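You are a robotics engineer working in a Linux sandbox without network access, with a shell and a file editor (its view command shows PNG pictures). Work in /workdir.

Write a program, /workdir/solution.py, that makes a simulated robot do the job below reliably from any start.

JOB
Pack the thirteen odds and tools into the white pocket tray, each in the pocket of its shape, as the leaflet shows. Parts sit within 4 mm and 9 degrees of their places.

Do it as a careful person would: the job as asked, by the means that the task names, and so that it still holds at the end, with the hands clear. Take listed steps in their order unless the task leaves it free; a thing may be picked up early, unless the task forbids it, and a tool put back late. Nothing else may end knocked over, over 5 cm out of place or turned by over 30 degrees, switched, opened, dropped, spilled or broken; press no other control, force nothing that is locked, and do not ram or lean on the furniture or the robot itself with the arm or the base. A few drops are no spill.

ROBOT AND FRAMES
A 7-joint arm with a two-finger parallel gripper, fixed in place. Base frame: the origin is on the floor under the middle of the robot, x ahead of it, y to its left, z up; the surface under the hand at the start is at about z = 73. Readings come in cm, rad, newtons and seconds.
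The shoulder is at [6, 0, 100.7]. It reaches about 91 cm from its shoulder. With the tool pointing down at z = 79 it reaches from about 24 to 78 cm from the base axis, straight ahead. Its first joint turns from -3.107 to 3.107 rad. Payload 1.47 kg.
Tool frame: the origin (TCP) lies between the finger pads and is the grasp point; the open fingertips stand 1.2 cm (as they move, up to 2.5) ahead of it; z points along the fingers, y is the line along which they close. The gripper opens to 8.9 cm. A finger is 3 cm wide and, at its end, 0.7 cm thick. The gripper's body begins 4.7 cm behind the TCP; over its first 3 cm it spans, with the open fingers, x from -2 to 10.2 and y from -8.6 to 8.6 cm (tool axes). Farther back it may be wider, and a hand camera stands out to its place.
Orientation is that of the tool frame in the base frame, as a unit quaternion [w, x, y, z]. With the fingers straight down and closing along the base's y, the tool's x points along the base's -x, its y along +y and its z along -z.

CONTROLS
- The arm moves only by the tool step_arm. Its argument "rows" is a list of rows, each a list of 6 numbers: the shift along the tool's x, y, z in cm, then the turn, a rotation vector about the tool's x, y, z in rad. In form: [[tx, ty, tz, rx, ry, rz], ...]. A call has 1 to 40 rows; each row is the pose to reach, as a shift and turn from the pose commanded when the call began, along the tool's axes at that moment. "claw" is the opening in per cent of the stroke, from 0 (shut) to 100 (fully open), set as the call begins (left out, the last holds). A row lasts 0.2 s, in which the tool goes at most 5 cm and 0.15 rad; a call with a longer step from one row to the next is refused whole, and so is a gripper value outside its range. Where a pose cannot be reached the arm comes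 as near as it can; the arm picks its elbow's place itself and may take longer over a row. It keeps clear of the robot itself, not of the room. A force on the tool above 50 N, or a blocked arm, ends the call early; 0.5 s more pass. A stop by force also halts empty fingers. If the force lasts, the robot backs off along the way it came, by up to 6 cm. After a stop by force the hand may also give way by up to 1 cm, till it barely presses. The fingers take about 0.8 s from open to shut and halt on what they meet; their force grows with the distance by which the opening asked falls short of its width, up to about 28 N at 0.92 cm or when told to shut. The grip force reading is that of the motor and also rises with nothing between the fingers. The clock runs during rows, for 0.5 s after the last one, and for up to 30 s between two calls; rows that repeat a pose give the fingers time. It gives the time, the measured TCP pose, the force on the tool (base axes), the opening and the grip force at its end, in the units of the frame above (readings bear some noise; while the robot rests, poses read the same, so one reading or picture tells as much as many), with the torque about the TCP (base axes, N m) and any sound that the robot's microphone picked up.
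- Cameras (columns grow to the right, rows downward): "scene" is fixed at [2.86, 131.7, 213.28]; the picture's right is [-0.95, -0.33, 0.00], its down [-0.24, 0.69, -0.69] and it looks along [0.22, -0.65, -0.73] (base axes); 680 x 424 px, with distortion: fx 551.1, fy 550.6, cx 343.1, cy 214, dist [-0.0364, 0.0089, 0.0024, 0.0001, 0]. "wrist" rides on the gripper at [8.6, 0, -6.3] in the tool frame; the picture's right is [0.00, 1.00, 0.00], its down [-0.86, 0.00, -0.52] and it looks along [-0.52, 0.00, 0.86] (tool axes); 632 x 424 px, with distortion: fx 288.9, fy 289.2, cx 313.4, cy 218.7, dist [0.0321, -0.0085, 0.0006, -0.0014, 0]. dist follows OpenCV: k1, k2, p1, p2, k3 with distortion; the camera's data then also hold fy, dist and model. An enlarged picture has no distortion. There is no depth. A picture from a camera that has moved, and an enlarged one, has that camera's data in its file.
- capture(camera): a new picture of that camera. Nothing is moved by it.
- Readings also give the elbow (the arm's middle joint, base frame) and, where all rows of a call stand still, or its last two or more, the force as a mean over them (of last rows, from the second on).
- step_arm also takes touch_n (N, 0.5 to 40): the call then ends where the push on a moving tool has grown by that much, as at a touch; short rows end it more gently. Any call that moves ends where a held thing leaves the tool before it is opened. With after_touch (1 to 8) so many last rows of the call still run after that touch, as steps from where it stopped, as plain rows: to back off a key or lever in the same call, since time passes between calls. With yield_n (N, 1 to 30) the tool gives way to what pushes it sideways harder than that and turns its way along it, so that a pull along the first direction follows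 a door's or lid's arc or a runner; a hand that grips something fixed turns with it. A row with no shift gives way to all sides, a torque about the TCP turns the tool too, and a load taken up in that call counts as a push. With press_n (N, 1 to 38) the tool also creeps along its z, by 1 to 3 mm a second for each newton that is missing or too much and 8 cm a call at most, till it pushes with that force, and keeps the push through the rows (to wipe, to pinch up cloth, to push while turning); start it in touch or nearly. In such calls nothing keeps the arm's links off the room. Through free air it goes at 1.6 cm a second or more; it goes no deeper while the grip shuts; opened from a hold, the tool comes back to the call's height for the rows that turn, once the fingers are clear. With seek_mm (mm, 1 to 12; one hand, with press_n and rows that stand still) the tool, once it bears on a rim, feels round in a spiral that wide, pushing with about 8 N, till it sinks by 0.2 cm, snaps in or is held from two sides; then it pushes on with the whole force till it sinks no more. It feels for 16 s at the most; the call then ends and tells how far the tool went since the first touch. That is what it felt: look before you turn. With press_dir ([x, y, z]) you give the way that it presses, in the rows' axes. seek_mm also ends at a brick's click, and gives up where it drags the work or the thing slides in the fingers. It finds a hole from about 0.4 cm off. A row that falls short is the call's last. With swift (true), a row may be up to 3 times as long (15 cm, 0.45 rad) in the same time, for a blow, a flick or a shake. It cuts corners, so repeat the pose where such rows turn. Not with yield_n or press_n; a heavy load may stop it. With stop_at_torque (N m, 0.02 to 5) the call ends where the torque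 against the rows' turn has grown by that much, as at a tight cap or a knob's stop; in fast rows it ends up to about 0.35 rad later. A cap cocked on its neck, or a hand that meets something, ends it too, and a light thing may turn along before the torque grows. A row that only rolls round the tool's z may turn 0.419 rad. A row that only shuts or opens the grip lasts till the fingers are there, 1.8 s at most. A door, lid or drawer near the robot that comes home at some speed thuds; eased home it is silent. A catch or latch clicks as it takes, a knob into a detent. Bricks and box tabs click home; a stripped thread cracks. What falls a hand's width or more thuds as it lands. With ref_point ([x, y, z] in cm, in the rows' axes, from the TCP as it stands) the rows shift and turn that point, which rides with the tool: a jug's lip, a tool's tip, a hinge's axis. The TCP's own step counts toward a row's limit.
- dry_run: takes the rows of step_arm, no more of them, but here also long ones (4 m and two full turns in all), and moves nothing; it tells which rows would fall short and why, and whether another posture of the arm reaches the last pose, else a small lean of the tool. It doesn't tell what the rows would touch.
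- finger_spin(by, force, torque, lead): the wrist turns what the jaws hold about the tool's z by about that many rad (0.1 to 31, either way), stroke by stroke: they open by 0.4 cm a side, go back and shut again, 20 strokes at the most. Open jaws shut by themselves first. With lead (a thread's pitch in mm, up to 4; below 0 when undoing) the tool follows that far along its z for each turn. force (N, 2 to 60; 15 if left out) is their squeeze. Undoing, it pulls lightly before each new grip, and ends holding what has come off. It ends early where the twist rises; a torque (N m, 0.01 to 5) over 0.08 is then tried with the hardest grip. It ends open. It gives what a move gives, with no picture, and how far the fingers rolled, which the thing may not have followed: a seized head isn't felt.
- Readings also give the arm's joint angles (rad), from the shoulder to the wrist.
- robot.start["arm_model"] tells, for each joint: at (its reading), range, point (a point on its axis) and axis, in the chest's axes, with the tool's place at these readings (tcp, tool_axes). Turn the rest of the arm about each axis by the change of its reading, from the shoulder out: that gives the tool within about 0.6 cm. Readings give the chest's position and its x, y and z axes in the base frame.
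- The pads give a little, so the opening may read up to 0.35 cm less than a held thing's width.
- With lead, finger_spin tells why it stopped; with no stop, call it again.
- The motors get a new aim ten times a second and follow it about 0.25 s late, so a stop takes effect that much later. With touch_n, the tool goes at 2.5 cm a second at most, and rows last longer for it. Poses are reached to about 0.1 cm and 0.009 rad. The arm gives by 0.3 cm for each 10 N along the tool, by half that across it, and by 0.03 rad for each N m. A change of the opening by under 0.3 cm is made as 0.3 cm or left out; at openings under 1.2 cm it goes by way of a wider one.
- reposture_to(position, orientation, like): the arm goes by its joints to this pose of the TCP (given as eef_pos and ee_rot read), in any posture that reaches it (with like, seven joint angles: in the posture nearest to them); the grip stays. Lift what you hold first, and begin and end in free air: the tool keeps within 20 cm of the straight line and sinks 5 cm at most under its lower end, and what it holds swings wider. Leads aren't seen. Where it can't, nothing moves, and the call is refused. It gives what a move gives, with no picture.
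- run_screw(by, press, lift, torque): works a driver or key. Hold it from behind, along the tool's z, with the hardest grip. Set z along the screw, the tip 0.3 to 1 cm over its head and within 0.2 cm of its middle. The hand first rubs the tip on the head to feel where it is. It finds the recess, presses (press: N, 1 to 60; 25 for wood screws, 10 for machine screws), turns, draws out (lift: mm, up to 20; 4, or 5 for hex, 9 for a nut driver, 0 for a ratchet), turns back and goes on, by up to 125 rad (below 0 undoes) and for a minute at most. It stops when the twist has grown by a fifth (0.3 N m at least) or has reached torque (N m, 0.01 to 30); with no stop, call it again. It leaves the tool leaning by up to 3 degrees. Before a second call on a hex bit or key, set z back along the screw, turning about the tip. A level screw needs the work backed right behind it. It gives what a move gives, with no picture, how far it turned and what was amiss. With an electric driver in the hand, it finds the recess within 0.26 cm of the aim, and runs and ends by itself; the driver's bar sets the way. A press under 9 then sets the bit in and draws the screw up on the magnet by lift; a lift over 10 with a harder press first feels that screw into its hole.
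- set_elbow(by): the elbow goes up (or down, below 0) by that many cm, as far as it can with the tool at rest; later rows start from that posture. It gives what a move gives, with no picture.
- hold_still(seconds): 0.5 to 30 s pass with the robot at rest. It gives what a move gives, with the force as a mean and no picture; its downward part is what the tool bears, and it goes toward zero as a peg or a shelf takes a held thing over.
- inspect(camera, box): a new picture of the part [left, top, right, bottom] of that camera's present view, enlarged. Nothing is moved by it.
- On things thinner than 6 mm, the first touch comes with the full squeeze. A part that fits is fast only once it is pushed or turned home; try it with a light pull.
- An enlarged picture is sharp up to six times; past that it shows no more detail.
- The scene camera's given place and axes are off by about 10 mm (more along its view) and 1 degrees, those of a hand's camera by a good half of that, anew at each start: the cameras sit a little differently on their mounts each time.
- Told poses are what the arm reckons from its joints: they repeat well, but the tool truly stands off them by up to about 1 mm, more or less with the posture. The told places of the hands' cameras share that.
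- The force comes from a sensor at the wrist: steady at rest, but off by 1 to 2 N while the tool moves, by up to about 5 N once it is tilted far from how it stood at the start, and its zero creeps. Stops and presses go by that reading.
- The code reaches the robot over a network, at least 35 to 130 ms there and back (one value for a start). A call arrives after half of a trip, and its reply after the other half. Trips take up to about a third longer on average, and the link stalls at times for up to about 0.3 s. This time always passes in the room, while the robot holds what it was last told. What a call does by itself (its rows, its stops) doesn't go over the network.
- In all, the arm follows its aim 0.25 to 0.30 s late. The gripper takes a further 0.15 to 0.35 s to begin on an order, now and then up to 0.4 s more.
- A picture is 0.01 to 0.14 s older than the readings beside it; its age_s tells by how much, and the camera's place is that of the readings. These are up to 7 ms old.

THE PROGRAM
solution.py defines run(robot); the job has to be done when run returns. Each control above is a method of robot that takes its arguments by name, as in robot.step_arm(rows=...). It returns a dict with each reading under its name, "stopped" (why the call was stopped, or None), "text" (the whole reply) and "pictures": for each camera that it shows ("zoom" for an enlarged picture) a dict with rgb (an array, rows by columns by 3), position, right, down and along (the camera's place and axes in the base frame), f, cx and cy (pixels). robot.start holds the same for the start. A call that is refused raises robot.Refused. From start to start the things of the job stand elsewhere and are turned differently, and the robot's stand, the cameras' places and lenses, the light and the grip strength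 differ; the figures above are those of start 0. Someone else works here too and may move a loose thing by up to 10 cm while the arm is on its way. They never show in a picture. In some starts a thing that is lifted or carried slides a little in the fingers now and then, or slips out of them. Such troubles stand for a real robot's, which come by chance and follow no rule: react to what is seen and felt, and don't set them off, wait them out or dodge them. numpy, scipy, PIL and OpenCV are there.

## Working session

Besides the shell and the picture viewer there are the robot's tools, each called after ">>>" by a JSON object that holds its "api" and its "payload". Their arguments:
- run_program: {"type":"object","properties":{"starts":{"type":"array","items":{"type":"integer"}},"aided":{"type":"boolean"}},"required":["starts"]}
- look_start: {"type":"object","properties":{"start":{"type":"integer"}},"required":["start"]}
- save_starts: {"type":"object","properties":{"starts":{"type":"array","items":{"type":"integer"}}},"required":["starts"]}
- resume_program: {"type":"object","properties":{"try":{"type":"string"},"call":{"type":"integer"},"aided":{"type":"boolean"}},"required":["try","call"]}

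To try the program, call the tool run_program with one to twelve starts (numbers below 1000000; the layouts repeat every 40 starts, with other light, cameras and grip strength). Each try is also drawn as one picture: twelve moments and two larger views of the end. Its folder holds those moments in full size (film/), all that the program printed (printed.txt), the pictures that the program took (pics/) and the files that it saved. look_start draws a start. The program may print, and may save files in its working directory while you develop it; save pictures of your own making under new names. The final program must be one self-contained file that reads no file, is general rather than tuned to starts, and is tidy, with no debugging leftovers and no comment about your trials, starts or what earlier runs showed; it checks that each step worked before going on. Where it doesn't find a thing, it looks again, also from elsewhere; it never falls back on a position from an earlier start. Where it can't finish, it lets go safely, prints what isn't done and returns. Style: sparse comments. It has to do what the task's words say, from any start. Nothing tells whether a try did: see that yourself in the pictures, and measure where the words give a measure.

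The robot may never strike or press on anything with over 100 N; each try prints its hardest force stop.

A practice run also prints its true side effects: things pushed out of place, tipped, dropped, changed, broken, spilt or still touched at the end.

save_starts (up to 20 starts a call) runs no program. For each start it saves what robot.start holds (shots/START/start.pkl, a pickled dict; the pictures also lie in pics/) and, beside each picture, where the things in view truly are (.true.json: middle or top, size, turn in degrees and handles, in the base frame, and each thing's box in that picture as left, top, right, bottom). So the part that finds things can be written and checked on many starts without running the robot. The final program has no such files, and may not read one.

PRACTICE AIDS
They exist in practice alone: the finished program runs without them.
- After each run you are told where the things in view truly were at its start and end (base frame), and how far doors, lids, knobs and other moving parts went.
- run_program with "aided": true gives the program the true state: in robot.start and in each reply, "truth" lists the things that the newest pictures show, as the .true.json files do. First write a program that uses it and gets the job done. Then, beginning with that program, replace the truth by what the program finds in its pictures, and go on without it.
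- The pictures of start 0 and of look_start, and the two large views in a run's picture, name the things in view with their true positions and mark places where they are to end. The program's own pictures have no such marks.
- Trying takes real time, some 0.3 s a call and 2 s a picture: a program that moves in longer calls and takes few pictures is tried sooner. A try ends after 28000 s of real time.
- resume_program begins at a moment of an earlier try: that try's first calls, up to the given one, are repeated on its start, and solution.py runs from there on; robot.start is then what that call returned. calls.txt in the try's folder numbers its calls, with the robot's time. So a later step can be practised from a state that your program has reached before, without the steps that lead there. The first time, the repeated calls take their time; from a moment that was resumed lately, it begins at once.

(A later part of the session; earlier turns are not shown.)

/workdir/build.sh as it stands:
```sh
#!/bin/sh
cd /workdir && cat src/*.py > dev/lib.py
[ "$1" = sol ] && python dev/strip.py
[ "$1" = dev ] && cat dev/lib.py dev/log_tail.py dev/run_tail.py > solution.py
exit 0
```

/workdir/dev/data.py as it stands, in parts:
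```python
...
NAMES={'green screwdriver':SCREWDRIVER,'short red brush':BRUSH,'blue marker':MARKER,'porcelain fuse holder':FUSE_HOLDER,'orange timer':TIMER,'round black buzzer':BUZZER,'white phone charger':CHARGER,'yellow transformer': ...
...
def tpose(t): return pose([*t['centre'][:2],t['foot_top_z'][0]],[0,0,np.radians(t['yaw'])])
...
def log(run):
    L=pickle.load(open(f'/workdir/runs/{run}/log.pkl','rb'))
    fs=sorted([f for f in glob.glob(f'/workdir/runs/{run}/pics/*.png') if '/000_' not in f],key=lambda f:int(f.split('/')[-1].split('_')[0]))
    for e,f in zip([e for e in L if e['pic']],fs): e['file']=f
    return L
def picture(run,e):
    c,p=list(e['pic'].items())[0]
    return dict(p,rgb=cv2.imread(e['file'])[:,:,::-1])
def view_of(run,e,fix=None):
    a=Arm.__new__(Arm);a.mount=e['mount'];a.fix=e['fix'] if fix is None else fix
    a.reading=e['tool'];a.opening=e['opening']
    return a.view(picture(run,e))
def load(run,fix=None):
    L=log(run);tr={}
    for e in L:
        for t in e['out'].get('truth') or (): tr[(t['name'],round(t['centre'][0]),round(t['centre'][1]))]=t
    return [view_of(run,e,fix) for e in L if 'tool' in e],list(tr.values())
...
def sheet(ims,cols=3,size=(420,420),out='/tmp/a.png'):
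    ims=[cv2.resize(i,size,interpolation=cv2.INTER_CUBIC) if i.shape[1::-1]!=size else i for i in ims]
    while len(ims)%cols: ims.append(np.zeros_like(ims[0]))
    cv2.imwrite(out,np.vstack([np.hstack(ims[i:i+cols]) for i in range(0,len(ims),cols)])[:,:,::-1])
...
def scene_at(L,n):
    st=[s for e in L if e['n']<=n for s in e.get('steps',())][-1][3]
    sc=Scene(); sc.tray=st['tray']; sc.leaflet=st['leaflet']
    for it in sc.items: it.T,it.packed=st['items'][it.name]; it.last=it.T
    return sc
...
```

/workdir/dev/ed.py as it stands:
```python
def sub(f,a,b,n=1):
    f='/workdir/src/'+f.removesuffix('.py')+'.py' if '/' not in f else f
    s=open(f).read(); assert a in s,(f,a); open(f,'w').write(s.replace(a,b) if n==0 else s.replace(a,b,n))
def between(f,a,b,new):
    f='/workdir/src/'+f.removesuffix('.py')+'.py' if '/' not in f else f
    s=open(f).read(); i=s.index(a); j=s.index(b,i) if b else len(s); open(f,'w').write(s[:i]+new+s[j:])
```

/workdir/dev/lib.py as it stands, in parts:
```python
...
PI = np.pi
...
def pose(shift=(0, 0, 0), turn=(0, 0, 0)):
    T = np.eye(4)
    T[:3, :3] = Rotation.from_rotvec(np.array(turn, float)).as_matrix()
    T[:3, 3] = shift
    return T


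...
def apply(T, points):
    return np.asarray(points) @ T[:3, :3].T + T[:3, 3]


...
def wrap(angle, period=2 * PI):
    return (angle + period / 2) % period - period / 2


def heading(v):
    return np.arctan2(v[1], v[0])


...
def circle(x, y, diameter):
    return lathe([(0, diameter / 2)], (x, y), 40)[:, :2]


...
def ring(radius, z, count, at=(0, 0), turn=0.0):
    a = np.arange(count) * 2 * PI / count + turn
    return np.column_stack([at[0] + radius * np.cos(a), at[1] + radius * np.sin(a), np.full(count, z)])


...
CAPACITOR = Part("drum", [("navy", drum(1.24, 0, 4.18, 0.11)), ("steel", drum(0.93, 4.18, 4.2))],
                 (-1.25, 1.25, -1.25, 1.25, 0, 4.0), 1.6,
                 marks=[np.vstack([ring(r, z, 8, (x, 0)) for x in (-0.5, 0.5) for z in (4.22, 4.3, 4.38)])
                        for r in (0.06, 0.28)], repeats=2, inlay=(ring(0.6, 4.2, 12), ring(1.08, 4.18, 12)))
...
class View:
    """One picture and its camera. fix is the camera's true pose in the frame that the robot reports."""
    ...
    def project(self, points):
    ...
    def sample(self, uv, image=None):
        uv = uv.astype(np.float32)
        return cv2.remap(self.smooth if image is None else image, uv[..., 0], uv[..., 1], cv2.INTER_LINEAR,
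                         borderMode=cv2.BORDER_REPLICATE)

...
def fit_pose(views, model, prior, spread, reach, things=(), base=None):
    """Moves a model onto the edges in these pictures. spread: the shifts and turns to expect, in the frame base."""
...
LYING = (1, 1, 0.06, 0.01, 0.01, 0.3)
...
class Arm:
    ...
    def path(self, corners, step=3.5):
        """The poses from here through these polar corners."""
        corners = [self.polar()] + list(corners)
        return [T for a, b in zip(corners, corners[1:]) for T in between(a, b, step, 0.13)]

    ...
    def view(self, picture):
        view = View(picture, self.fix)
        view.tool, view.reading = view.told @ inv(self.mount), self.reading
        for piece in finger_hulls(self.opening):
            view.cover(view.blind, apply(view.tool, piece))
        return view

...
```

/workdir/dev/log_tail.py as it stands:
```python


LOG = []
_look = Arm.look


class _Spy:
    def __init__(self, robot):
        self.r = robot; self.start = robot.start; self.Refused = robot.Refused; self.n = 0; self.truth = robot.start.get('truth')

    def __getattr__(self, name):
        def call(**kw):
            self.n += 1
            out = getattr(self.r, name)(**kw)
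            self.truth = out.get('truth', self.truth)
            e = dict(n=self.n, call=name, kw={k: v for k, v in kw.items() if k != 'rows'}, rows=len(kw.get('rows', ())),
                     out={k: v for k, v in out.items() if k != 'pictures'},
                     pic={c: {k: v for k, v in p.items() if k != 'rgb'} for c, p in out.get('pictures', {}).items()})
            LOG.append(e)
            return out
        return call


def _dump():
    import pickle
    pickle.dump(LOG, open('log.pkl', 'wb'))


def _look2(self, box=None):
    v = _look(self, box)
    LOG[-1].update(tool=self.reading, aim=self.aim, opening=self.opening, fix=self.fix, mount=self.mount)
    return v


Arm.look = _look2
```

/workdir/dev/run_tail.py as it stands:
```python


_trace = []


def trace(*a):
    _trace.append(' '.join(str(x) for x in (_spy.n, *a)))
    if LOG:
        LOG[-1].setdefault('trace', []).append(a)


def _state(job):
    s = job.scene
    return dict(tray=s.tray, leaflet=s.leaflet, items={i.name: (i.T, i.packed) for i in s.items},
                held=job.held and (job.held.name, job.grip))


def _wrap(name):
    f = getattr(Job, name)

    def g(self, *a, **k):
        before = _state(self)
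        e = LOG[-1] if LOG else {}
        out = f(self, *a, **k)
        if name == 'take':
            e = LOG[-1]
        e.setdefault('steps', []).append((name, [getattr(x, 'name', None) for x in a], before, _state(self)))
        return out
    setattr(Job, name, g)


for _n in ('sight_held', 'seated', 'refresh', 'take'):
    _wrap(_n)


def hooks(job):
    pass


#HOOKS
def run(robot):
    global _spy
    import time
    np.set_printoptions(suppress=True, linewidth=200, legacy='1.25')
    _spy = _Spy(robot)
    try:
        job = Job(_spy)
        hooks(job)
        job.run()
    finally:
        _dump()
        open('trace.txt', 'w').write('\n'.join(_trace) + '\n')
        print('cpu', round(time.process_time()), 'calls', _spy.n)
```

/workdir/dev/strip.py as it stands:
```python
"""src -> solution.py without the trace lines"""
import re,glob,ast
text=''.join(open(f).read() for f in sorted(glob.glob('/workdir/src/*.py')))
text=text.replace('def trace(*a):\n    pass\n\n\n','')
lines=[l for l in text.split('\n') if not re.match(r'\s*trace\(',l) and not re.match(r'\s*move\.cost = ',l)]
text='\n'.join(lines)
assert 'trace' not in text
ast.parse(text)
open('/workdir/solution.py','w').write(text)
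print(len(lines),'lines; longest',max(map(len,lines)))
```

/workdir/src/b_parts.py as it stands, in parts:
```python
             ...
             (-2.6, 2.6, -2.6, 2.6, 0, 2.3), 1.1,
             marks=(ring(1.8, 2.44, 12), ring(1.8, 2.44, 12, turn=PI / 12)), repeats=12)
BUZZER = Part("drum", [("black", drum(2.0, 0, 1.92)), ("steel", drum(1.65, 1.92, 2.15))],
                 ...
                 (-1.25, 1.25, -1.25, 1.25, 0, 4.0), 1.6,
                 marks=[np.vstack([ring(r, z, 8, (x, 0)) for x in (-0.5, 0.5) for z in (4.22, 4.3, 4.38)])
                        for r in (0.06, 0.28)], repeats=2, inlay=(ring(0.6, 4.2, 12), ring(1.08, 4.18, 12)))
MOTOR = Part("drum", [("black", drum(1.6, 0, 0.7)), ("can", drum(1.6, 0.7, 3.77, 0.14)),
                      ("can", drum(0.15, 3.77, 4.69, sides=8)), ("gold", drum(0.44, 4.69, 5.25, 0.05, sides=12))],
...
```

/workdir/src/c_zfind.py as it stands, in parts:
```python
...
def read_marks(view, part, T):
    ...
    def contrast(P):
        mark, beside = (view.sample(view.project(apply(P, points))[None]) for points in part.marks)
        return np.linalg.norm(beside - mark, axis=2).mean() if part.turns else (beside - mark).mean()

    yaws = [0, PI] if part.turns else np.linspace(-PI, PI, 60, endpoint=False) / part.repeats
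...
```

View /tmp/a.png

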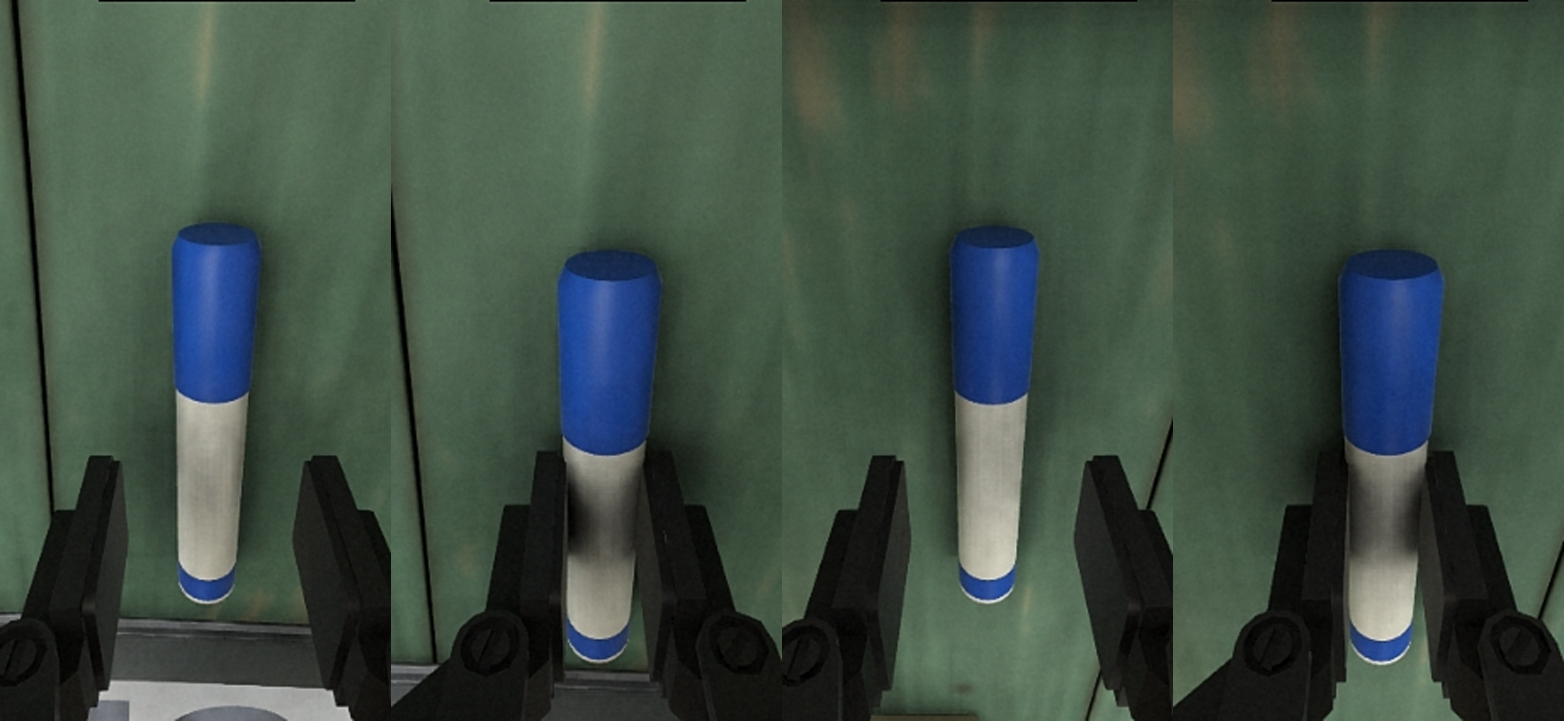

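>>> {"api": "run_program", "payload": {"starts": [88,90,91,92,93,98]}}

```text
start 88: the program ran to its end; ended at 544 s after 413 calls; force stops 0; side effects: none; picture: runs/027_start88/film.png
truly, at the start (base frame, cm): white pocket tray middle [43.5, 35.0, 74.1], turned -45.0 degrees; green screwdriver middle [25.0, 54.9, 74.2], turned -54.0 degrees; short red brush middle [68.4, 13.2, 73.9], turned 46.0 degrees; blue marker middle [53.9, 47.8, 74.0], turned 122.0 degrees; porcelain fuse holder middle [53.3, 9.0, 74.2], turned 168.0 degrees; orange timer middle [64.3, 36.7, 74.5], turned 30.0 degrees; round black buzzer middle [60.1, 21.7, 74.0], turned 114.0 degrees; white phone charger middle [15.4, 52.6, 74.4], turned 168.0 degrees; yellow transformer middle [75.6, 24.9, 74.8], turned -28.0 degrees; dark red scent bottle middle [42.7, 60.5, 76.4], turned -21.0 degrees; teal block battery middle [19.3, 32.9, 75.4], turned 50.0 degrees; tall blue capacitor middle [12.2, 46.1, 75.1], turned 172.0 degrees; tall blue capacitor middle [30.9, 23.4, 75.1], turned 77.0 degrees; round silver motor middle [33.1, 60.7, 75.6], turned -52.0 degrees
truly, at the end (base frame, cm): white pocket tray middle [43.5, 35.0, 74.1], turned -45.0 degrees; green screwdriver middle [33.5, 33.4, 75.1], turned -45.0 degrees; short red brush middle [45.6, 27.3, 75.3], turned -45.0 degrees; blue marker middle [35.4, 37.4, 75.3], turned -45.0 degrees; porcelain fuse holder middle [44.4, 22.5, 75.2], turned -45.0 degrees; orange timer middle [36.7, 43.5, 75.6], turned 45.0 degrees; round black buzzer middle [41.9, 38.5, 75.2], turned 114.0 degrees; white phone charger middle [47.2, 33.1, 75.4], turned -45.0 degrees; yellow transformer middle [52.2, 27.9, 75.7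], turned -45.0 degrees; dark red scent bottle middle [40.9, 48.0, 77.0], turned -45.0 degrees; teal block battery middle [45.2, 43.9, 76.0], turned 45.0 degrees; tall blue capacitor middle [48.8, 40.1, 75.7], turned 136.0 degrees; tall blue capacitor middle [52.4, 36.5, 75.7], turned 134.0 degrees; round silver motor middle [56.7, 32.4, 76.2], turned -52.0 degrees; leaflet middle [60.2, 62.3, 86.3], turned -45.0 degrees

start 90: the program ran to its end; ended at 515 s after 398 calls; force stops 0; side effects: none; picture: runs/027_start90/film.png
truly, at the start (base frame, cm): white pocket tray middle [34.3, 37.3, 74.1], turned 43.0 degrees; green screwdriver middle [15.0, 55.5, 74.2], turned 162.0 degrees; short red brush middle [57.8, 7.0, 73.9], turned -173.0 degrees; blue marker middle [23.9, 66.9, 74.0], turned 72.0 degrees; porcelain fuse holder middle [47.0, 10.0, 74.2], turned 41.0 degrees; orange timer middle [72.2, 21.7, 74.5], turned 177.0 degrees; round black buzzer middle [46.2, 23.0, 74.0], turned -122.0 degrees; white phone charger middle [7.6, 48.7, 74.4], turned -101.0 degrees; yellow transformer middle [38.7, 16.9, 74.8], turned -73.0 degrees; dark red scent bottle middle [55.2, 30.6, 76.4], turned -57.0 degrees; teal block battery middle [32.1, 57.9, 75.4], turned 177.0 degrees; tall blue capacitor middle [45.4, 58.8, 75.1], turned 83.0 degrees; tall blue capacitor middle [58.5, 22.9, 75.1], turned -58.0 degrees; round silver motor middle [26.9, 55.7, 75.6], turned -105.0 degrees
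truly, at the end (base frame, cm): white pocket tray middle [34.3, 37.3, 74.1], turned 43.0 degrees; green screwdriver middle [35.5, 27.2, 75.1], turned 43.0 degrees; short red brush middle [42.2, 39.2, 75.3], turned 43.0 degrees; blue marker middle [31.6, 29.2, 75.3], turned 43.0 degrees; porcelain fuse holder middle [46.9, 37.8, 75.2], turned 43.0 degrees; orange timer middle [25.6, 30.9, 75.6], turned -138.0 degrees; round black buzzer middle [30.9, 35.9, 75.2], turned -124.0 degrees; white phone charger middle [36.5, 40.8, 75.4], turned 43.0 degrees; yellow transformer middle [41.8, 45.8, 75.7], turned -137.0 degrees; dark red scent bottle middle [21.2, 35.3, 77.0], turned -137.0 degrees; teal block battery middle [25.5, 39.3, 76.0], turned 132.0 degrees; tall blue capacitor middle [29.4, 42.7, 75.7], turned 42.0 degrees; tall blue capacitor middle [33.2, 46.2, 75.7], turned -137.0 degrees; round silver motor middle [37.6, 50.2, 76.2], turned -106.0 degrees; leaflet middle [58.1, 68.1, 86.3], turned -43.0 degrees; stub aerial middle [-0.4, 66.1, 76.5], turned -45.0 degrees

start 91: the program ran to its end; ended at 853 s after 743 calls; force stops 1, the hardest at 50 N; side effects: none; picture: runs/027_start91/film.png
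truly, at the start (base frame, cm): white pocket tray middle [47.4, 22.4, 74.1], turned -48.0 degrees; green screwdriver middle [31.9, 55.9, 74.2], turned 89.0 degrees; short red brush middle [70.9, 23.1, 73.9], turned -53.0 degrees; blue marker middle [17.4, 42.6, 74.0], turned -45.0 degrees; porcelain fuse holder middle [38.8, 6.0, 74.2], turned -50.0 degrees; orange timer middle [57.1, 0.2, 74.5], turned 129.0 degrees; round black buzzer middle [67.0, -0.1, 74.0], turned 173.0 degrees; white phone charger middle [26.3, 20.3, 74.4], turned 155.0 degrees; yellow transformer middle [74.2, 8.8, 74.8], turned -81.0 degrees; dark red scent bottle middle [39.3, 46.1, 76.4], turned -158.0 degrees; teal block battery middle [24.7, 31.7, 75.4], turned -107.0 degrees; tall blue capacitor middle [7.4, 40.4, 75.1], turned 72.0 degrees; tall blue capacitor middle [77.5, 2.3, 75.1], turned -158.0 degrees; round silver motor middle [21.6, 26.4, 75.6], turned -122.0 degrees; stub aerial middle [6.7, 52.0, 76.5], turned -45.0 degrees; radio front shell middle [14.5, 66.8, 75.2], turned -45.0 degrees
truly, at the end (base frame, cm): white pocket tray middle [47.4, 22.4, 74.1], turned -48.0 degrees; green screwdriver middle [37.4, 21.3, 75.1], turned -48.0 degrees; short red brush middle [49.4, 14.5, 75.3], turned -48.0 degrees; blue marker middle [39.5, 25.2, 75.3], turned -48.0 degrees; porcelain fuse holder middle [47.8, 9.9, 75.2], turned -47.0 degrees; orange timer middle [41.1, 31.1, 75.6], turned 132.0 degrees; round black buzzer middle [46.1, 25.8, 75.2], turned 171.0 degrees; white phone charger middle [51.0, 20.2, 75.4], turned -48.0 degrees; yellow transformer middle [55.9, 14.9, 75.7], turned -47.0 degrees; dark red scent bottle middle [45.6, 35.6, 77.0], turned 133.0 degrees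; teal block battery middle [49.4, 31.4, 76.0], turned 42.0 degrees; tall blue capacitor middle [56.5, 23.5, 75.7], turned 146.0 degrees; tall blue capacitor middle [52.9, 27.3, 75.7], turned 132.0 degrees; round silver motor middle [60.5, 19.2, 76.2], turned -129.0 degrees; leaflet middle [71.6, 47.7, 86.3], turned -38.0 degrees

start 92: the program ran to its end; ended at 489 s after 378 calls; force stops 0; side effects: none; picture: runs/027_start92/film.png
truly, at the start (base frame, cm): white pocket tray middle [40.8, 25.7, 74.1], turned 42.0 degrees; green screwdriver middle [24.3, 59.9, 74.2], turned 48.0 degrees; short red brush middle [76.2, 19.4, 73.9], turned -69.0 degrees; blue marker middle [28.5, 55.5, 74.0], turned -122.0 degrees; porcelain fuse holder middle [59.3, -2.1, 74.2], turned -14.0 degrees; orange timer middle [51.4, 3.0, 74.5], turned 17.0 degrees; round black buzzer middle [65.6, 24.7, 74.0], turned 128.0 degrees; white phone charger middle [54.7, 43.5, 74.4], turned -179.0 degrees; yellow transformer middle [64.6, 15.9, 74.8], turned 75.0 degrees; dark red scent bottle middle [36.3, 51.0, 76.4], turned 80.0 degrees; teal block battery middle [28.6, 37.4, 75.4], turned 72.0 degrees; tall blue capacitor middle [20.1, 45.9, 75.1], turned 159.0 degrees; tall blue capacitor middle [57.5, 37.0, 75.1], turned 79.0 degrees; round silver motor middle [21.2, 35.3, 75.6], turned -47.0 degrees; stub aerial middle [3.2, 55.5, 76.5], turned -45.0 degrees; radio front shell middle [11.0, 70.4, 75.2], turned -45.0 degrees
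truly, at the end (base frame, cm): white pocket tray middle [40.8, 25.7, 74.1], turned 42.0 degrees; green screwdriver middle [41.8, 15.6, 75.1], turned 42.0 degrees; short red brush middle [48.8, 27.5, 75.3], turned 43.0 degrees; blue marker middle [38.0, 17.7, 75.3], turned 43.0 degrees; porcelain fuse holder middle [53.4, 26.0, 75.2], turned 42.0 degrees; orange timer middle [32.1, 19.3, 75.6], turned 12.0 degrees; round black buzzer middle [37.4, 24.3, 75.2], turned 125.0 degrees; white phone charger middle [42.9, 29.3, 75.4], turned 42.0 degrees; yellow transformer middle [48.3, 34.1, 75.7], turned 43.0 degrees; dark red scent bottle middle [27.8, 23.7, 77.0], turned 43.0 degrees; teal block battery middle [32.0, 27.8, 76.0], turned 132.0 degrees; tall blue capacitor middle [39.7, 34.8, 75.7], turned -138.0 degrees; tall blue capacitor middle [35.9, 31.2, 75.7], turned 44.0 degrees; round silver motor middle [44.1, 38.8, 76.2], turned -50.0 degrees; leaflet middle [69.5, 50.3, 86.3], turned -48.0 degrees; stub aerial middle [3.2, 55.5, 76.5], turned -45.0 degrees

start 93: the program ran to its end; ended at 492 s after 374 calls; force stops 0; side effects: none; picture: runs/027_start93/film.png
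truly, at the start (base frame, cm): white pocket tray middle [49.0, 23.3, 74.1], turned -43.0 degrees; green screwdriver middle [28.7, 31.3, 74.2], turned 47.0 degrees; short red brush middle [68.8, -3.8, 73.9], turned 45.0 degrees; blue marker middle [30.1, 15.8, 74.0], turned 120.0 degrees; porcelain fuse holder middle [75.9, 6.1, 74.2], turned 122.0 degrees; orange timer middle [44.3, 4.4, 74.5], turned 48.0 degrees; round black buzzer middle [50.3, -6.2, 74.0], turned -159.0 degrees; white phone charger middle [25.1, 45.9, 74.4], turned -157.0 degrees; yellow transformer middle [59.2, -0.8, 74.8], turned -11.0 degrees; dark red scent bottle middle [42.6, 46.5, 76.4], turned -73.0 degrees; teal block battery middle [32.4, 43.8, 75.4], turned 84.0 degrees; tall blue capacitor middle [10.4, 38.9, 75.1], turned -149.0 degrees; tall blue capacitor middle [65.8, 29.6, 75.1], turned -112.0 degrees; round silver motor middle [22.2, 31.5, 75.6], turned 136.0 degrees
truly, at the end (base frame, cm): white pocket tray middle [49.0, 23.3, 74.1], turned -43.0 degrees; green screwdriver middle [39.0, 21.5, 75.1], turned -43.0 degrees; short red brush middle [51.5, 15.5, 75.3], turned -43.0 degrees; blue marker middle [40.9, 25.6, 75.3], turned -43.0 degrees; porcelain fuse holder middle [50.4, 10.8, 75.2], turned 137.0 degrees; orange timer middle [41.9, 31.6, 75.6], turned 47.0 degrees; round black buzzer middle [47.4, 26.7, 75.2], turned -162.0 degrees; white phone charger middle [52.8, 21.5, 75.4], turned -43.0 degrees; yellow transformer middle [58.0, 16.7, 75.7], turned -43.0 degrees; dark red scent bottle middle [46.2, 36.3, 77.0], turned -43.0 degrees; teal block battery middle [50.4, 32.3, 76.0], turned 47.0 degrees; tall blue capacitor middle [58.0, 25.1, 75.7], turned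 140.0 degrees; tall blue capacitor middle [54.2, 28.8, 75.7], turned -43.0 degrees; round silver motor middle [62.3, 21.1, 76.2], turned 137.0 degrees; leaflet middle [68.7, 47.7, 86.3], turned -48.0 degrees

start 98: the program ran to its end; ended at 528 s after 384 calls; force stops 0; side effects: none; picture: runs/027_start98/film.png
truly, at the start (base frame, cm): white pocket tray middle [47.0, 31.5, 74.1], turned -45.0 degrees; green screwdriver middle [39.5, 65.1, 74.2], turned 40.0 degrees; short red brush middle [73.8, 13.7, 73.9], turned -149.0 degrees; blue marker middle [16.5, 52.3, 74.0], turned -132.0 degrees; porcelain fuse holder middle [58.1, -2.9, 74.2], turned -42.0 degrees; orange timer middle [54.1, 8.9, 74.5], turned -125.0 degrees; round black buzzer middle [62.3, 14.0, 74.0], turned 84.0 degrees; white phone charger middle [24.0, 40.2, 74.4], turned -173.0 degrees; yellow transformer middle [27.8, 27.6, 74.8], turned 176.0 degrees; dark red scent bottle middle [43.2, 55.8, 76.4], turned 39.0 degrees; teal block battery middle [24.5, 59.7, 75.4], turned 24.0 degrees; tall blue capacitor middle [67.2, 35.0, 75.1], turned -7.0 degrees; tall blue capacitor middle [41.5, 12.7, 75.1], turned -162.0 degrees; round silver motor middle [54.4, 48.2, 75.6], turned 58.0 degrees
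truly, at the end (base frame, cm): white pocket tray middle [47.0, 31.5, 74.1], turned -45.0 degrees; green screwdriver middle [36.9, 30.0, 75.1], turned -45.0 degrees; short red brush middle [49.1, 23.7, 75.3], turned -45.0 degrees; blue marker middle [39.0, 34.1, 75.3], turned -45.0 degrees; porcelain fuse holder middle [48.0, 19.0, 75.2], turned -45.0 degrees; orange timer middle [40.3, 39.9, 75.6], turned -135.0 degrees; round black buzzer middle [45.4, 34.9, 75.2], turned 84.0 degrees; white phone charger middle [50.7, 29.6, 75.4], turned -45.0 degrees; yellow transformer middle [55.8, 24.4, 75.7], turned 135.0 degrees; dark red scent bottle middle [44.6, 44.5, 77.0], turned 135.0 degrees; teal block battery middle [48.5, 40.5, 76.0], turned 45.0 degrees; tall blue capacitor middle [52.3, 36.8, 75.7], turned -46.0 degrees; tall blue capacitor middle [56.0, 32.9, 75.7], turned 135.0 degrees; round silver motor middle [60.2, 28.8, 76.2], turned 61.0 degrees; leaflet middle [73.5, 52.7, 86.3], turned -38.0 degrees
```

```bash
cd /workdir; cp solution.py /workdir/dev/sol_027.py; cat runs/027_start91/printed.txt; head -3 runs/027_start91/calls.txt | cut -c1-200; grep -n -i "stop\|left" runs/027_start91/calls.txt | cut -c1-170 | head -40
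```

```text
1 1.7 s step_arm
2 7.1 s step_arm
3 8.0 s set_elbow
```

View /workdir/runs/027_start91/film.png

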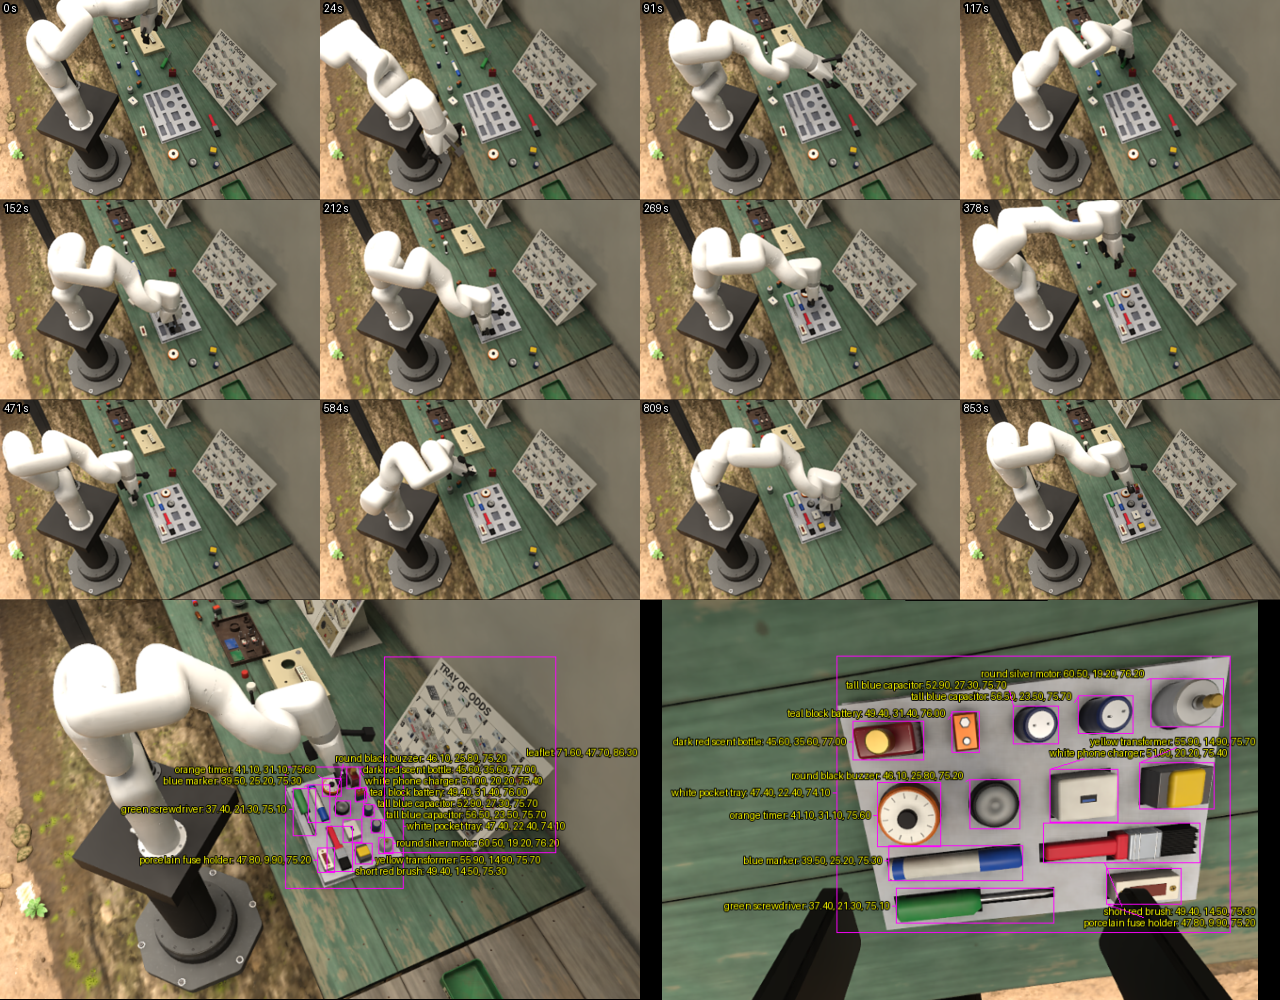

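```bash
cd /workdir; ./build.sh dev; echo built
```

```text
built
```

>>> {"api": "run_program", "payload": {"starts": [91], "aided": true}}

```text
start 91: the program ran to its end; ended at 553 s after 421 calls; force stops 0; side effects: none; picture: runs/028_start91/film.png
truly, at the start (base frame, cm): white pocket tray middle [47.4, 22.4, 74.1], turned -48.0 degrees; green screwdriver middle [31.9, 55.9, 74.2], turned 89.0 degrees; short red brush middle [70.9, 23.1, 73.9], turned -53.0 degrees; blue marker middle [17.4, 42.6, 74.0], turned -45.0 degrees; porcelain fuse holder middle [38.8, 6.0, 74.2], turned -50.0 degrees; orange timer middle [57.1, 0.2, 74.5], turned 129.0 degrees; round black buzzer middle [67.0, -0.1, 74.0], turned 173.0 degrees; white phone charger middle [26.3, 20.3, 74.4], turned 155.0 degrees; yellow transformer middle [74.2, 8.8, 74.8], turned -81.0 degrees; dark red scent bottle middle [39.3, 46.1, 76.4], turned -158.0 degrees; teal block battery middle [24.7, 31.7, 75.4], turned -107.0 degrees; tall blue capacitor middle [7.4, 40.4, 75.1], turned 72.0 degrees; tall blue capacitor middle [77.5, 2.3, 75.1], turned -158.0 degrees; round silver motor middle [21.6, 26.4, 75.6], turned -122.0 degrees; stub aerial middle [6.7, 52.0, 76.5], turned -45.0 degrees; radio front shell middle [14.5, 66.8, 75.2], turned -45.0 degrees
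truly, at the end (base frame, cm): white pocket tray middle [47.4, 22.4, 74.1], turned -48.0 degrees; green screwdriver middle [37.3, 21.5, 75.1], turned -48.0 degrees; short red brush middle [49.4, 14.5, 75.3], turned -48.0 degrees; blue marker middle [39.4, 25.3, 75.3], turned -47.0 degrees; porcelain fuse holder middle [47.8, 9.9, 75.2], turned -48.0 degrees; orange timer middle [41.1, 31.2, 75.6], turned 132.0 degrees; round black buzzer middle [46.1, 25.9, 75.2], turned -132.0 degrees; white phone charger middle [51.0, 20.3, 75.4], turned -48.0 degrees; yellow transformer middle [55.9, 15.0, 75.7], turned -48.0 degrees; dark red scent bottle middle [45.6, 35.6, 77.0], turned 133.0 degrees; teal block battery middle [49.4, 31.3, 76.0], turned 42.0 degrees; tall blue capacitor middle [56.5, 23.4, 75.7], turned 145.0 degrees; tall blue capacitor middle [52.9, 27.3, 75.7], turned 133.0 degrees; round silver motor middle [60.5, 19.1, 76.2], turned -125.0 degrees; leaflet middle [71.6, 47.7, 86.3], turned -38.0 degrees
cpu 44 calls 421
```

```bash
cd /workdir; python dev/judge.py 028; grep -v "found\|sight\|held\|line up\|down True\|seated" runs/028_start91/trace.txt | cut -c1-140 | awk '$1>150' | head -70; ls runs/027_start91/pics | wc -l; ls runs/027_start91/pics | head -8; cat runs/027_start91/pics/$(ls runs/027_start91/pics | grep json | sed -n 20p) | head -c 600
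```

```text
028_start91 ['second capacitor 0.1cm 13deg tilt 0'] order ok {'slipped': 1, 'slid': 3, 'lowered': 13, 'short': 1} cpu 44 calls 421
153 move timer True 2.6 (0, 0) [ 0.   51.19 76.64 -0.   -0.    0.68] [ 0.73 46.92 77.66  0.   -0.    0.01]
161 gripped 5.2 5.2
162 in hand 0.84 250 [ 0.02  0.   -0.  ] [0.001 0.    0.   ]
169 lowered 0.15 True to seat -0.1 [0.04 0.06]
177 move buzzer True 2.7 (0, 0) [-0.01 61.15 76.66  0.04  0.02  0.53] [ 0.57 47.63 77.8   0.    0.   -0.09]
183 move buzzer True 3.0 (0, 0) [ 0.13 54.86 76.6  -0.    0.   -0.4 ] [ 0.57 47.56 77.8  -0.01 -0.02 -0.36]
191 gripped 3.93 4.0
192 in hand 0.67 194 [-0.   -0.01  0.02] [-0.001 -0.004  0.   ]
194 slipped buzzer
201 move buzzer True 2.7 (0, 0) [ 0.11 55.73 76.61  0.    0.    0.15] [ 0.57 47.62 77.8   0.    0.   -0.36]
205 ends 0.87 0.51
206 move buzzer True 2.7 (0, 0) [ 0.11 55.66 76.61  0.    0.    0.15] [ 0.57 47.61 77.8   0.    0.   -0.36]
213 gripped 3.95 4.0
214 in hand 0.65 201 [-0.   -0.01  0.  ] [ 0.001 -0.003 -0.   ]
221 lowered 0.08 True to seat -0.1 [-0.05  0.06]
229 move charger True 4.3 (0, 0) [ 0.78 28.65 76.86 -0.    0.   -1.22] [ 0.42 49.41 77.85  0.    0.   -1.25]
234 move charger True 4.4 (0, 0) [ 0.78 28.69 76.92 -0.    0.   -1.22] [ 0.42 49.41 77.85 -0.   -0.    1.89]
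241 gripped 3.59 3.6
242 in hand 0.94 179 [-0.07  0.01 -0.  ] [ 0.002  0.002 -0.001]
249 lowered 0.15 False to seat -0.09 [0.05 0.03]
257 move transformer True 3.2 (0, 0) [ 0.13 68.83 76.98  0.   -0.    1.61] [ 0.29 52.13 77.89 -0.   -0.    2.02]
265 gripped 2.99 3.0
266 in hand 0.84 155 [ 0.01 -0.01  0.02] [0.001 0.001 0.001]
273 lowered 0.14 False to seat -0.1 [ 0.1  -0.04]
281 move bottle True 1.9 (0, 0) [ 0.94 56.92 77.15 -0.   -0.    1.  ] [ 0.73 53.19 77.77 -0.    0.01  0.01]
289 gripped 4.21 4.2
290 in hand 0.67 124 [ 0.03 -0.01  0.01] [-0.001  0.001 -0.   ]
297 lowered 0.0 False to seat -0.1 [ 0.01 -0.02]
305 move battery True 2.6 (0, 0) [ 1.04 36.64 77.2   0.   -0.01 -1.34] [ 0.62 53.56 77.88 -0.   -0.   -1.45]
310 move battery True 2.0 (0, 0) [ 1.04 36.77 77.21  0.   -0.01 -1.35] [ 0.62 53.56 77.88 -0.   -0.    1.69]
317 gripped 2.6 2.6
318 in hand 0.74 140 [-0.06 -0.    0.01] [-0.002 -0.002 -0.   ]
325 lowered 0.1 False to seat -0.09 [-0.02  0.04]
333 move first capacitor True 4.0 (0, 0) [ 0.02 72.23 77.52 -0.14 -0.21 -0.55] [ 0.52 54.69 78.18 -0.21 -0.11 -1.09]
338 move first capacitor True 2.9 (0, 0) [ 0.03 72.06 77.54 -0.11 -0.22 -0.45] [ 0.52 54.05 78.19 -0.21  0.13 -2.14]
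346 gripped 2.47 2.5
347 in hand 0.8 209 [-0.04 -0.   -0.03] [-0.    -0.004  0.   ]
354 lowered 0.04 False to seat -0.1 [0.02 0.01]
362 move second capacitor True 2.2 (0, 0) [ 1.54 40.58 77.21  0.01 -0.01  2.38] [ 0.44 55.68 77.95  0.01 -0.   -2.05]
368 move second capacitor True 2.0 (0, 0) [ 1.53 40.55 77.28  0.   -0.    2.39] [ 0.44 55.68 77.95 -0.01 -0.   -1.53]
375 gripped 2.47 2.5
376 in hand 0.83 188 [0.   0.04 0.05] [-0.002  0.003  0.   ]
380   slid 0.49 [-0.03  0.   -0.28] [ 0.001  0.01  -0.   ]
380   slid 0.81 [-0.02  0.01 -0.35] [-0.     0.001  0.   ]
384 lowered 0.07 False to seat -0.1 [ 0.   -0.01]
392 move motor True 2.4 (0, 0) [ 1.03 30.67 77.34  0.   -0.   -0.77] [ 0.34 57.72 77.88 -0.   -0.01 -0.12]
400 gripped 3.2 3.2
401 in hand 0.76 181 [ 0.01 -0.02  0.03] [-0.001 -0.003  0.   ]
408 lowered 0.16 True to seat -0.05 [0.03 0.05]
328
000_scene.json
000_scene.png
000_wrist.json
000_wrist.png
005_wrist.json
005_wrist.png
007_wrist.json
007_wrist.png
{"position": [63.62, -0.16, 112.37], "right": [-0.0041, -1.0, 0.0031], "down": [-0.9881, 0.0035, -0.1535], "along": [0.1535, -0.0037, -0.9882], "f": 288.9, "cx": 313.4, "cy": 218.7, "fy": 289.2, "dist": [0.0321, -0.0085, 0.0006, -0.0014, 0], "model": "radial", "age_s": 0.046}
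```

```bash
cd /workdir; cat > /tmp/t.py <<'E'
import sys; sys.path.insert(0,'/workdir/dev')
from data import *
run='028_start91'
L=log(run); ims=[]
for e in L:
    if 362<e['n']<392 and 'tool' in e:
        t=[t for t in e['out']['truth'] if 'capac' in t['name'] and (t['centre'][0]>55 or t['centre'][0]<10)]
        sc=scene_at(L,e['n']); T=sc.items[11].T
        print(e['n'],e['call'],[(x['centre'],x['yaw']) for x in t],T is not None and round(np.degrees(heading(T[:3,0]))),round(np.degrees(heading(e['tool'][:3,0]))))
        if e['call']=='inspect':
            w=view_of(run,e); P=CAPACITOR; TT=tpose(t[0])
            F=fit_pose([w],P,TT,LYING,0.15).T
            def contrast(Q):
                m,b=(w.sample(w.project(apply(Q,p))[None]) for p in P.marks); return (b-m).mean()
            print([ (a,round(float(contrast(F@pose(turn=(0,0,np.radians(a))))),1)) for a in range(-24,25,6)])
            im=w.rgb.copy()
            for q in w.project(apply(F,P.marks[0])): cv2.circle(im,tuple(q.astype(int)),1,(255,0,255),-1)
            ims+= [w.rgb.copy(),im]
sheet(ims,2,(632,424))
E
python /tmp/t.py
```

```text
366 capture [([7.4, 40.4, 75.1], 72.0)] 0 -135
367 inspect [([7.4, 40.4, 75.1], 72.0)] 0 -135
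[(-24, 0.9), (-18, 2.7), (-12, 8.4), (-6, 0.8), (0, 6.8), (6, 0.7), (12, 6.8), (18, 5.3), (24, 4.4)]
370 capture [([7.4, 40.4, 75.1], 72.0)] 60 -135
372 capture [([7.4, 40.4, 75.1], 72.0)] 60 -135
376 capture [([7.4, 40.4, 75.1], 72.0)] 60 -135
380 capture [([56.5, 23.4, 78.8], 146.0)] 132 -63
382 capture [([56.5, 23.4, 77.8], 146.0)] 132 -63
387 capture [([56.5, 23.4, 75.7], 145.0)] 132 -63
390 capture [([56.5, 23.4, 75.7], 145.0)] 132 -63
```

View /tmp/a.png

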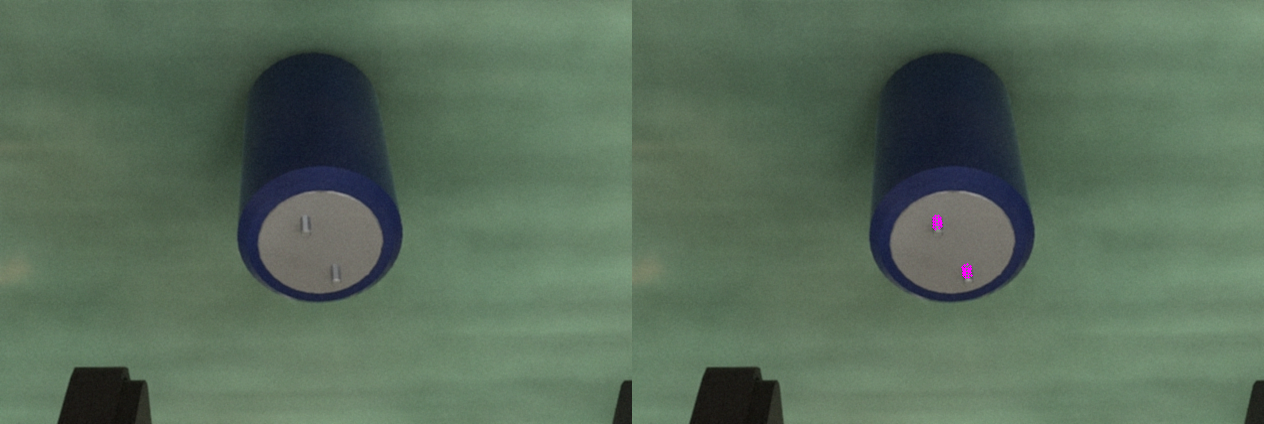

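```bash
cd /workdir; cat > dev/t_pins_data.py <<'E'
import sys,os; sys.path.insert(0,'/workdir/dev')
from data import *
D=[]
for run in sorted(os.listdir('runs')):
    if not os.path.exists(f'runs/{run}/log.pkl') or int(run[:3])<13: continue
    L=log(run)
    for e in L:
        if e['call']=='inspect' and 'tool' in e and 'file' in e:
            w=view_of(run,e)
            ts=[t for t in e['out'].get('truth') or () if t['name'] in NAMES]
            if not ts: continue
            t=min(ts,key=lambda t:np.linalg.norm(w.project(np.array([t['centre']]))[0]-w.size/2))
            P=NAMES[t['name']]
            if P.marks and t['tilt']<3:
                T=tpose(t); F=fit_pose([w],P,T,LYING,0.3); F=fit_pose([w],P,F.T,LYING,0.15)
                if F.support>0.4: D.append((run,e['n'],t['name'],picture(run,e),e['fix'],F.T,np.radians(t['yaw'])))
pickle.dump(D,open('/tmp/pins.pkl','wb')); 
import collections; print(collections.Counter(d[2] for d in D))
E
python dev/t_pins_data.py; cat > dev/t_pins.py <<'E'
import sys,os; sys.path.insert(0,'/workdir/dev')
from data import *
D=pickle.load(open('/tmp/pins.pkl','rb'))
def energy(P,top,radius,pins,blur):
    def f(w,part,T):
        face=w.sample(w.project(apply(T,np.vstack([ring(r,top,16) for r in radius])))[None])[0]
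        def c(Q):
            m=w.sample(w.project(apply(Q,pins))[None])[0]
            return (np.linalg.norm(m-np.median(face,0),axis=1)**blur).mean()
        yaws=np.linspace(-PI,PI,90,endpoint=False)/part.repeats
        return max((T@pose(turn=(0,0,y)) for y in yaws),key=c)
    return f
pins=lambda rs,zs:np.vstack([ring(r,z,8,(x,0)) for x in(-.5,.5) for z in zs for r in rs])
M={'now':read_marks}
for nm,rs,zs,b in (('a',(0.06,),(4.22,4.3,4.38),1),('b',(0.03,0.08),(4.2,4.28,4.36,4.44),1),('c',(0.03,0.08),(4.2,4.28,4.36,4.44),2),('d',(0.04,0.1),(4.2,4.28,4.36,4.44,4.52),1),('e',(0.04,0.12),(4.2,4.3,4.4),1)):
    M[nm]=energy(CAPACITOR,4.2,(0.2,0.5,0.75),pins(rs,zs),b)
for name,P in NAMES.items():
    S=[d for d in D if d[2]==name]
    for k,f in M.items():
        if not S or k!='now' and P is not CAPACITOR: continue
        E=[]
        for run,n,_,pic,fix,T,yaw in S:
            w=View(pic,fix); E.append(np.degrees(wrap(heading(f(w,P,T@pose(turn=(0,0,0 if P.turns else 0.37)))[:3,0])-yaw,2*PI/P.repeats)))
        E=np.abs(E); print(name,k,len(E),'rms',np.sqrt((E**2).mean()).round(1),np.sort(E)[::-1][:8].round(0),[S[i][:2] for i in np.argsort(-E)[:2]])
E
python dev/t_pins.py
```

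```text
Counter({'tall blue capacitor': 68, 'orange timer': 37, 'white phone charger': 34, 'teal block battery': 34})
orange timer now 37 rms 0.2 [0. 0. 0. 0. 0. 0. 0. 0.] [('013_start15', 128), ('017_start17', 296)]
white phone charger now 34 rms 0.3 [1. 0. 0. 0. 0. 0. 0. 0.] [('017_start9', 443), ('016_start3', 289)]
teal block battery now 34 rms 0.4 [1. 1. 1. 1. 1. 1. 1. 0.] [('024_start39', 267), ('014_start23', 565)]
tall blue capacitor now 68 rms 1.5 [12.  3.  0.  0.  0.  0.  0.  0.] [('028_start91', 367), ('016_start17', 836)]
tall blue capacitor a 68 rms 1.0 [1. 1. 1. 1. 1. 1. 1. 1.] [('028_start91', 367), ('016_start21', 813)]
tall blue capacitor b 68 rms 1.9 [11.  5.  3.  3.  3.  3.  1.  1.] [('013_start5', 286), ('017_start17', 1020)]
tall blue capacitor c 68 rms 1.8 [7. 5. 5. 3. 3. 3. 3. 3.] [('013_start5', 286), ('017_start17', 1020)]
tall blue capacitor d 68 rms 2.9 [7. 5. 5. 5. 5. 5. 5. 5.] [('013_start15', 287), ('017_start17', 1020)]
tall blue capacitor e 68 rms 2.1 [7. 5. 5. 3. 3. 3. 3. 3.] [('013_start5', 286), ('017_start9', 717)]
```

```bash
cd /workdir; cat > /tmp/e.py <<'E'
import sys; sys.path.insert(0,'/workdir/dev')
from ed import *
sub('src/c_zfind.py','''        mark, beside = (view.sample(view.project(apply(P, points))[None]) for points in part.marks)
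        return np.linalg.norm(beside - mark, axis=2).mean() if part.turns else (beside - mark).mean()
''','''        mark, beside = (view.sample(view.project(apply(P, points))[None])[0] for points in part.marks)
        return np.linalg.norm(mark - (beside if part.turns else np.median(beside, axis=0)), axis=1).mean()
''')
sub('src/b_parts.py','marks=(ring(1.8, 2.44, 12), ring(1.8, 2.44, 12, turn=PI / 12)), repeats=12)','marks=(ring(1.8, 2.44, 12), ring(1.8, 2.44, 60)), repeats=12)')
sub('src/b_parts.py','''                 marks=[np.vstack([ring(r, z, 8, (x, 0)) for x in (-0.5, 0.5) for z in (4.22, 4.3, 4.38)])
                        for r in (0.06, 0.28)], repeats=2, inlay=(ring(0.6, 4.2, 12), ring(1.08, 4.18, 12)))
''','''                 marks=(np.vstack([ring(0.06, z, 8, (x, 0)) for x in (-0.5, 0.5) for z in (4.22, 4.3, 4.38)]),
                        np.vstack([ring(r, 4.2, 16) for r in (0.2, 0.5, 0.75)])),
                 repeats=2, inlay=(ring(0.6, 4.2, 12), ring(1.08, 4.18, 12)))
''')
E
python /tmp/e.py; ./build.sh; python dev/t_pins.py | grep now; python - <<'E'
import re
L=[l.split() for l in open('/workdir/runs/027_start91/calls.txt')]
print(' '.join(f"{l[0]}:{l[1]}{l[3][0] if l[3]!='step_arm' else ''}" for l in L if 215<int(l[0])<560 and l[3]!='dry_run')[:3500])
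E
```

```text
orange timer now 37 rms 0.3 [1. 0. 0. 0. 0. 0. 0. 0.] [('023_start28', 355), ('013_start15', 128)]
white phone charger now 34 rms 0.3 [1. 0. 0. 0. 0. 0. 0. 0.] [('017_start9', 443), ('016_start3', 289)]
teal block battery now 34 rms 0.4 [1. 1. 1. 1. 1. 1. 1. 0.] [('024_start39', 267), ('014_start23', 565)]
tall blue capacitor now 68 rms 0.2 [0. 0. 0. 0. 0. 0. 0. 0.] [('016_start17', 770), ('016_start3', 597)]
217:299.3 218:301.1 219:302.8 220:303.8s 222:308.3 223:308.3c 226:316.7 227:316.8c 230:322.5 231:322.6c 232:322.7i 241:325.2 242:328.6 243:329.7r 253:334.0 254:334.1c 263:336.6 264:339.6 265:340.4r 275:346.0 276:348.4 277:351.2 278:353.4 279:354.3s 281:358.0 282:358.0c 285:365.7 286:365.8c 289:371.6 290:371.6c 291:371.9i 300:374.3 301:377.6 302:378.7r 312:383.2 313:383.2c 322:385.7 323:388.8 324:389.6r 334:395.4 335:397.8 336:400.6 337:402.9 338:403.8s 340:408.2 341:408.3c 344:416.0 345:416.1c 348:422.0 349:422.1c 350:422.2i 359:424.7 360:427.9 361:428.9r 371:433.2 372:433.2c 381:435.8 382:438.8 383:439.6r 393:445.8 394:448.4 395:449.3 396:451.5 397:452.4s 399:457.3 400:457.4c 403:465.0 404:465.1c 407:470.8 408:470.9c 409:471.1i 418:473.6 419:476.8 420:477.8r 430:482.0 431:482.1c 440:484.7 441:487.7 442:488.5r 452:494.4 453:496.8 454:499.6 455:501.8 456:502.7s 458:507.6 459:507.7c 462:515.8 463:515.9c 466:521.7 467:521.8c 468:521.9i 477:524.4 478:527.6 479:528.7r 489:532.9 490:533.0c 499:535.5 500:538.6 501:539.4r 511:545.0 512:547.5 513:550.3 514:552.5 515:553.4s 517:557.5 518:557.5c 521:563.9 522:563.9c 523:564.4i 526:569.0 527:569.1c 528:570.6 529:570.6c 530:571.6 531:574.6 532:576.9 533:577.0c 535:584.4 536:584.4c 537:586.1 538:586.1c 539:587.3 540:588.9 541:590.5 542:593.1 543:594.9 544:598.5 545:601.0r 546:601.9s 549:606.1 550:606.2c 551:606.7i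 553:608.0 554:608.1c 555:609.8 556:609.8c 557:610.7 558:612.8 559:614.5
```

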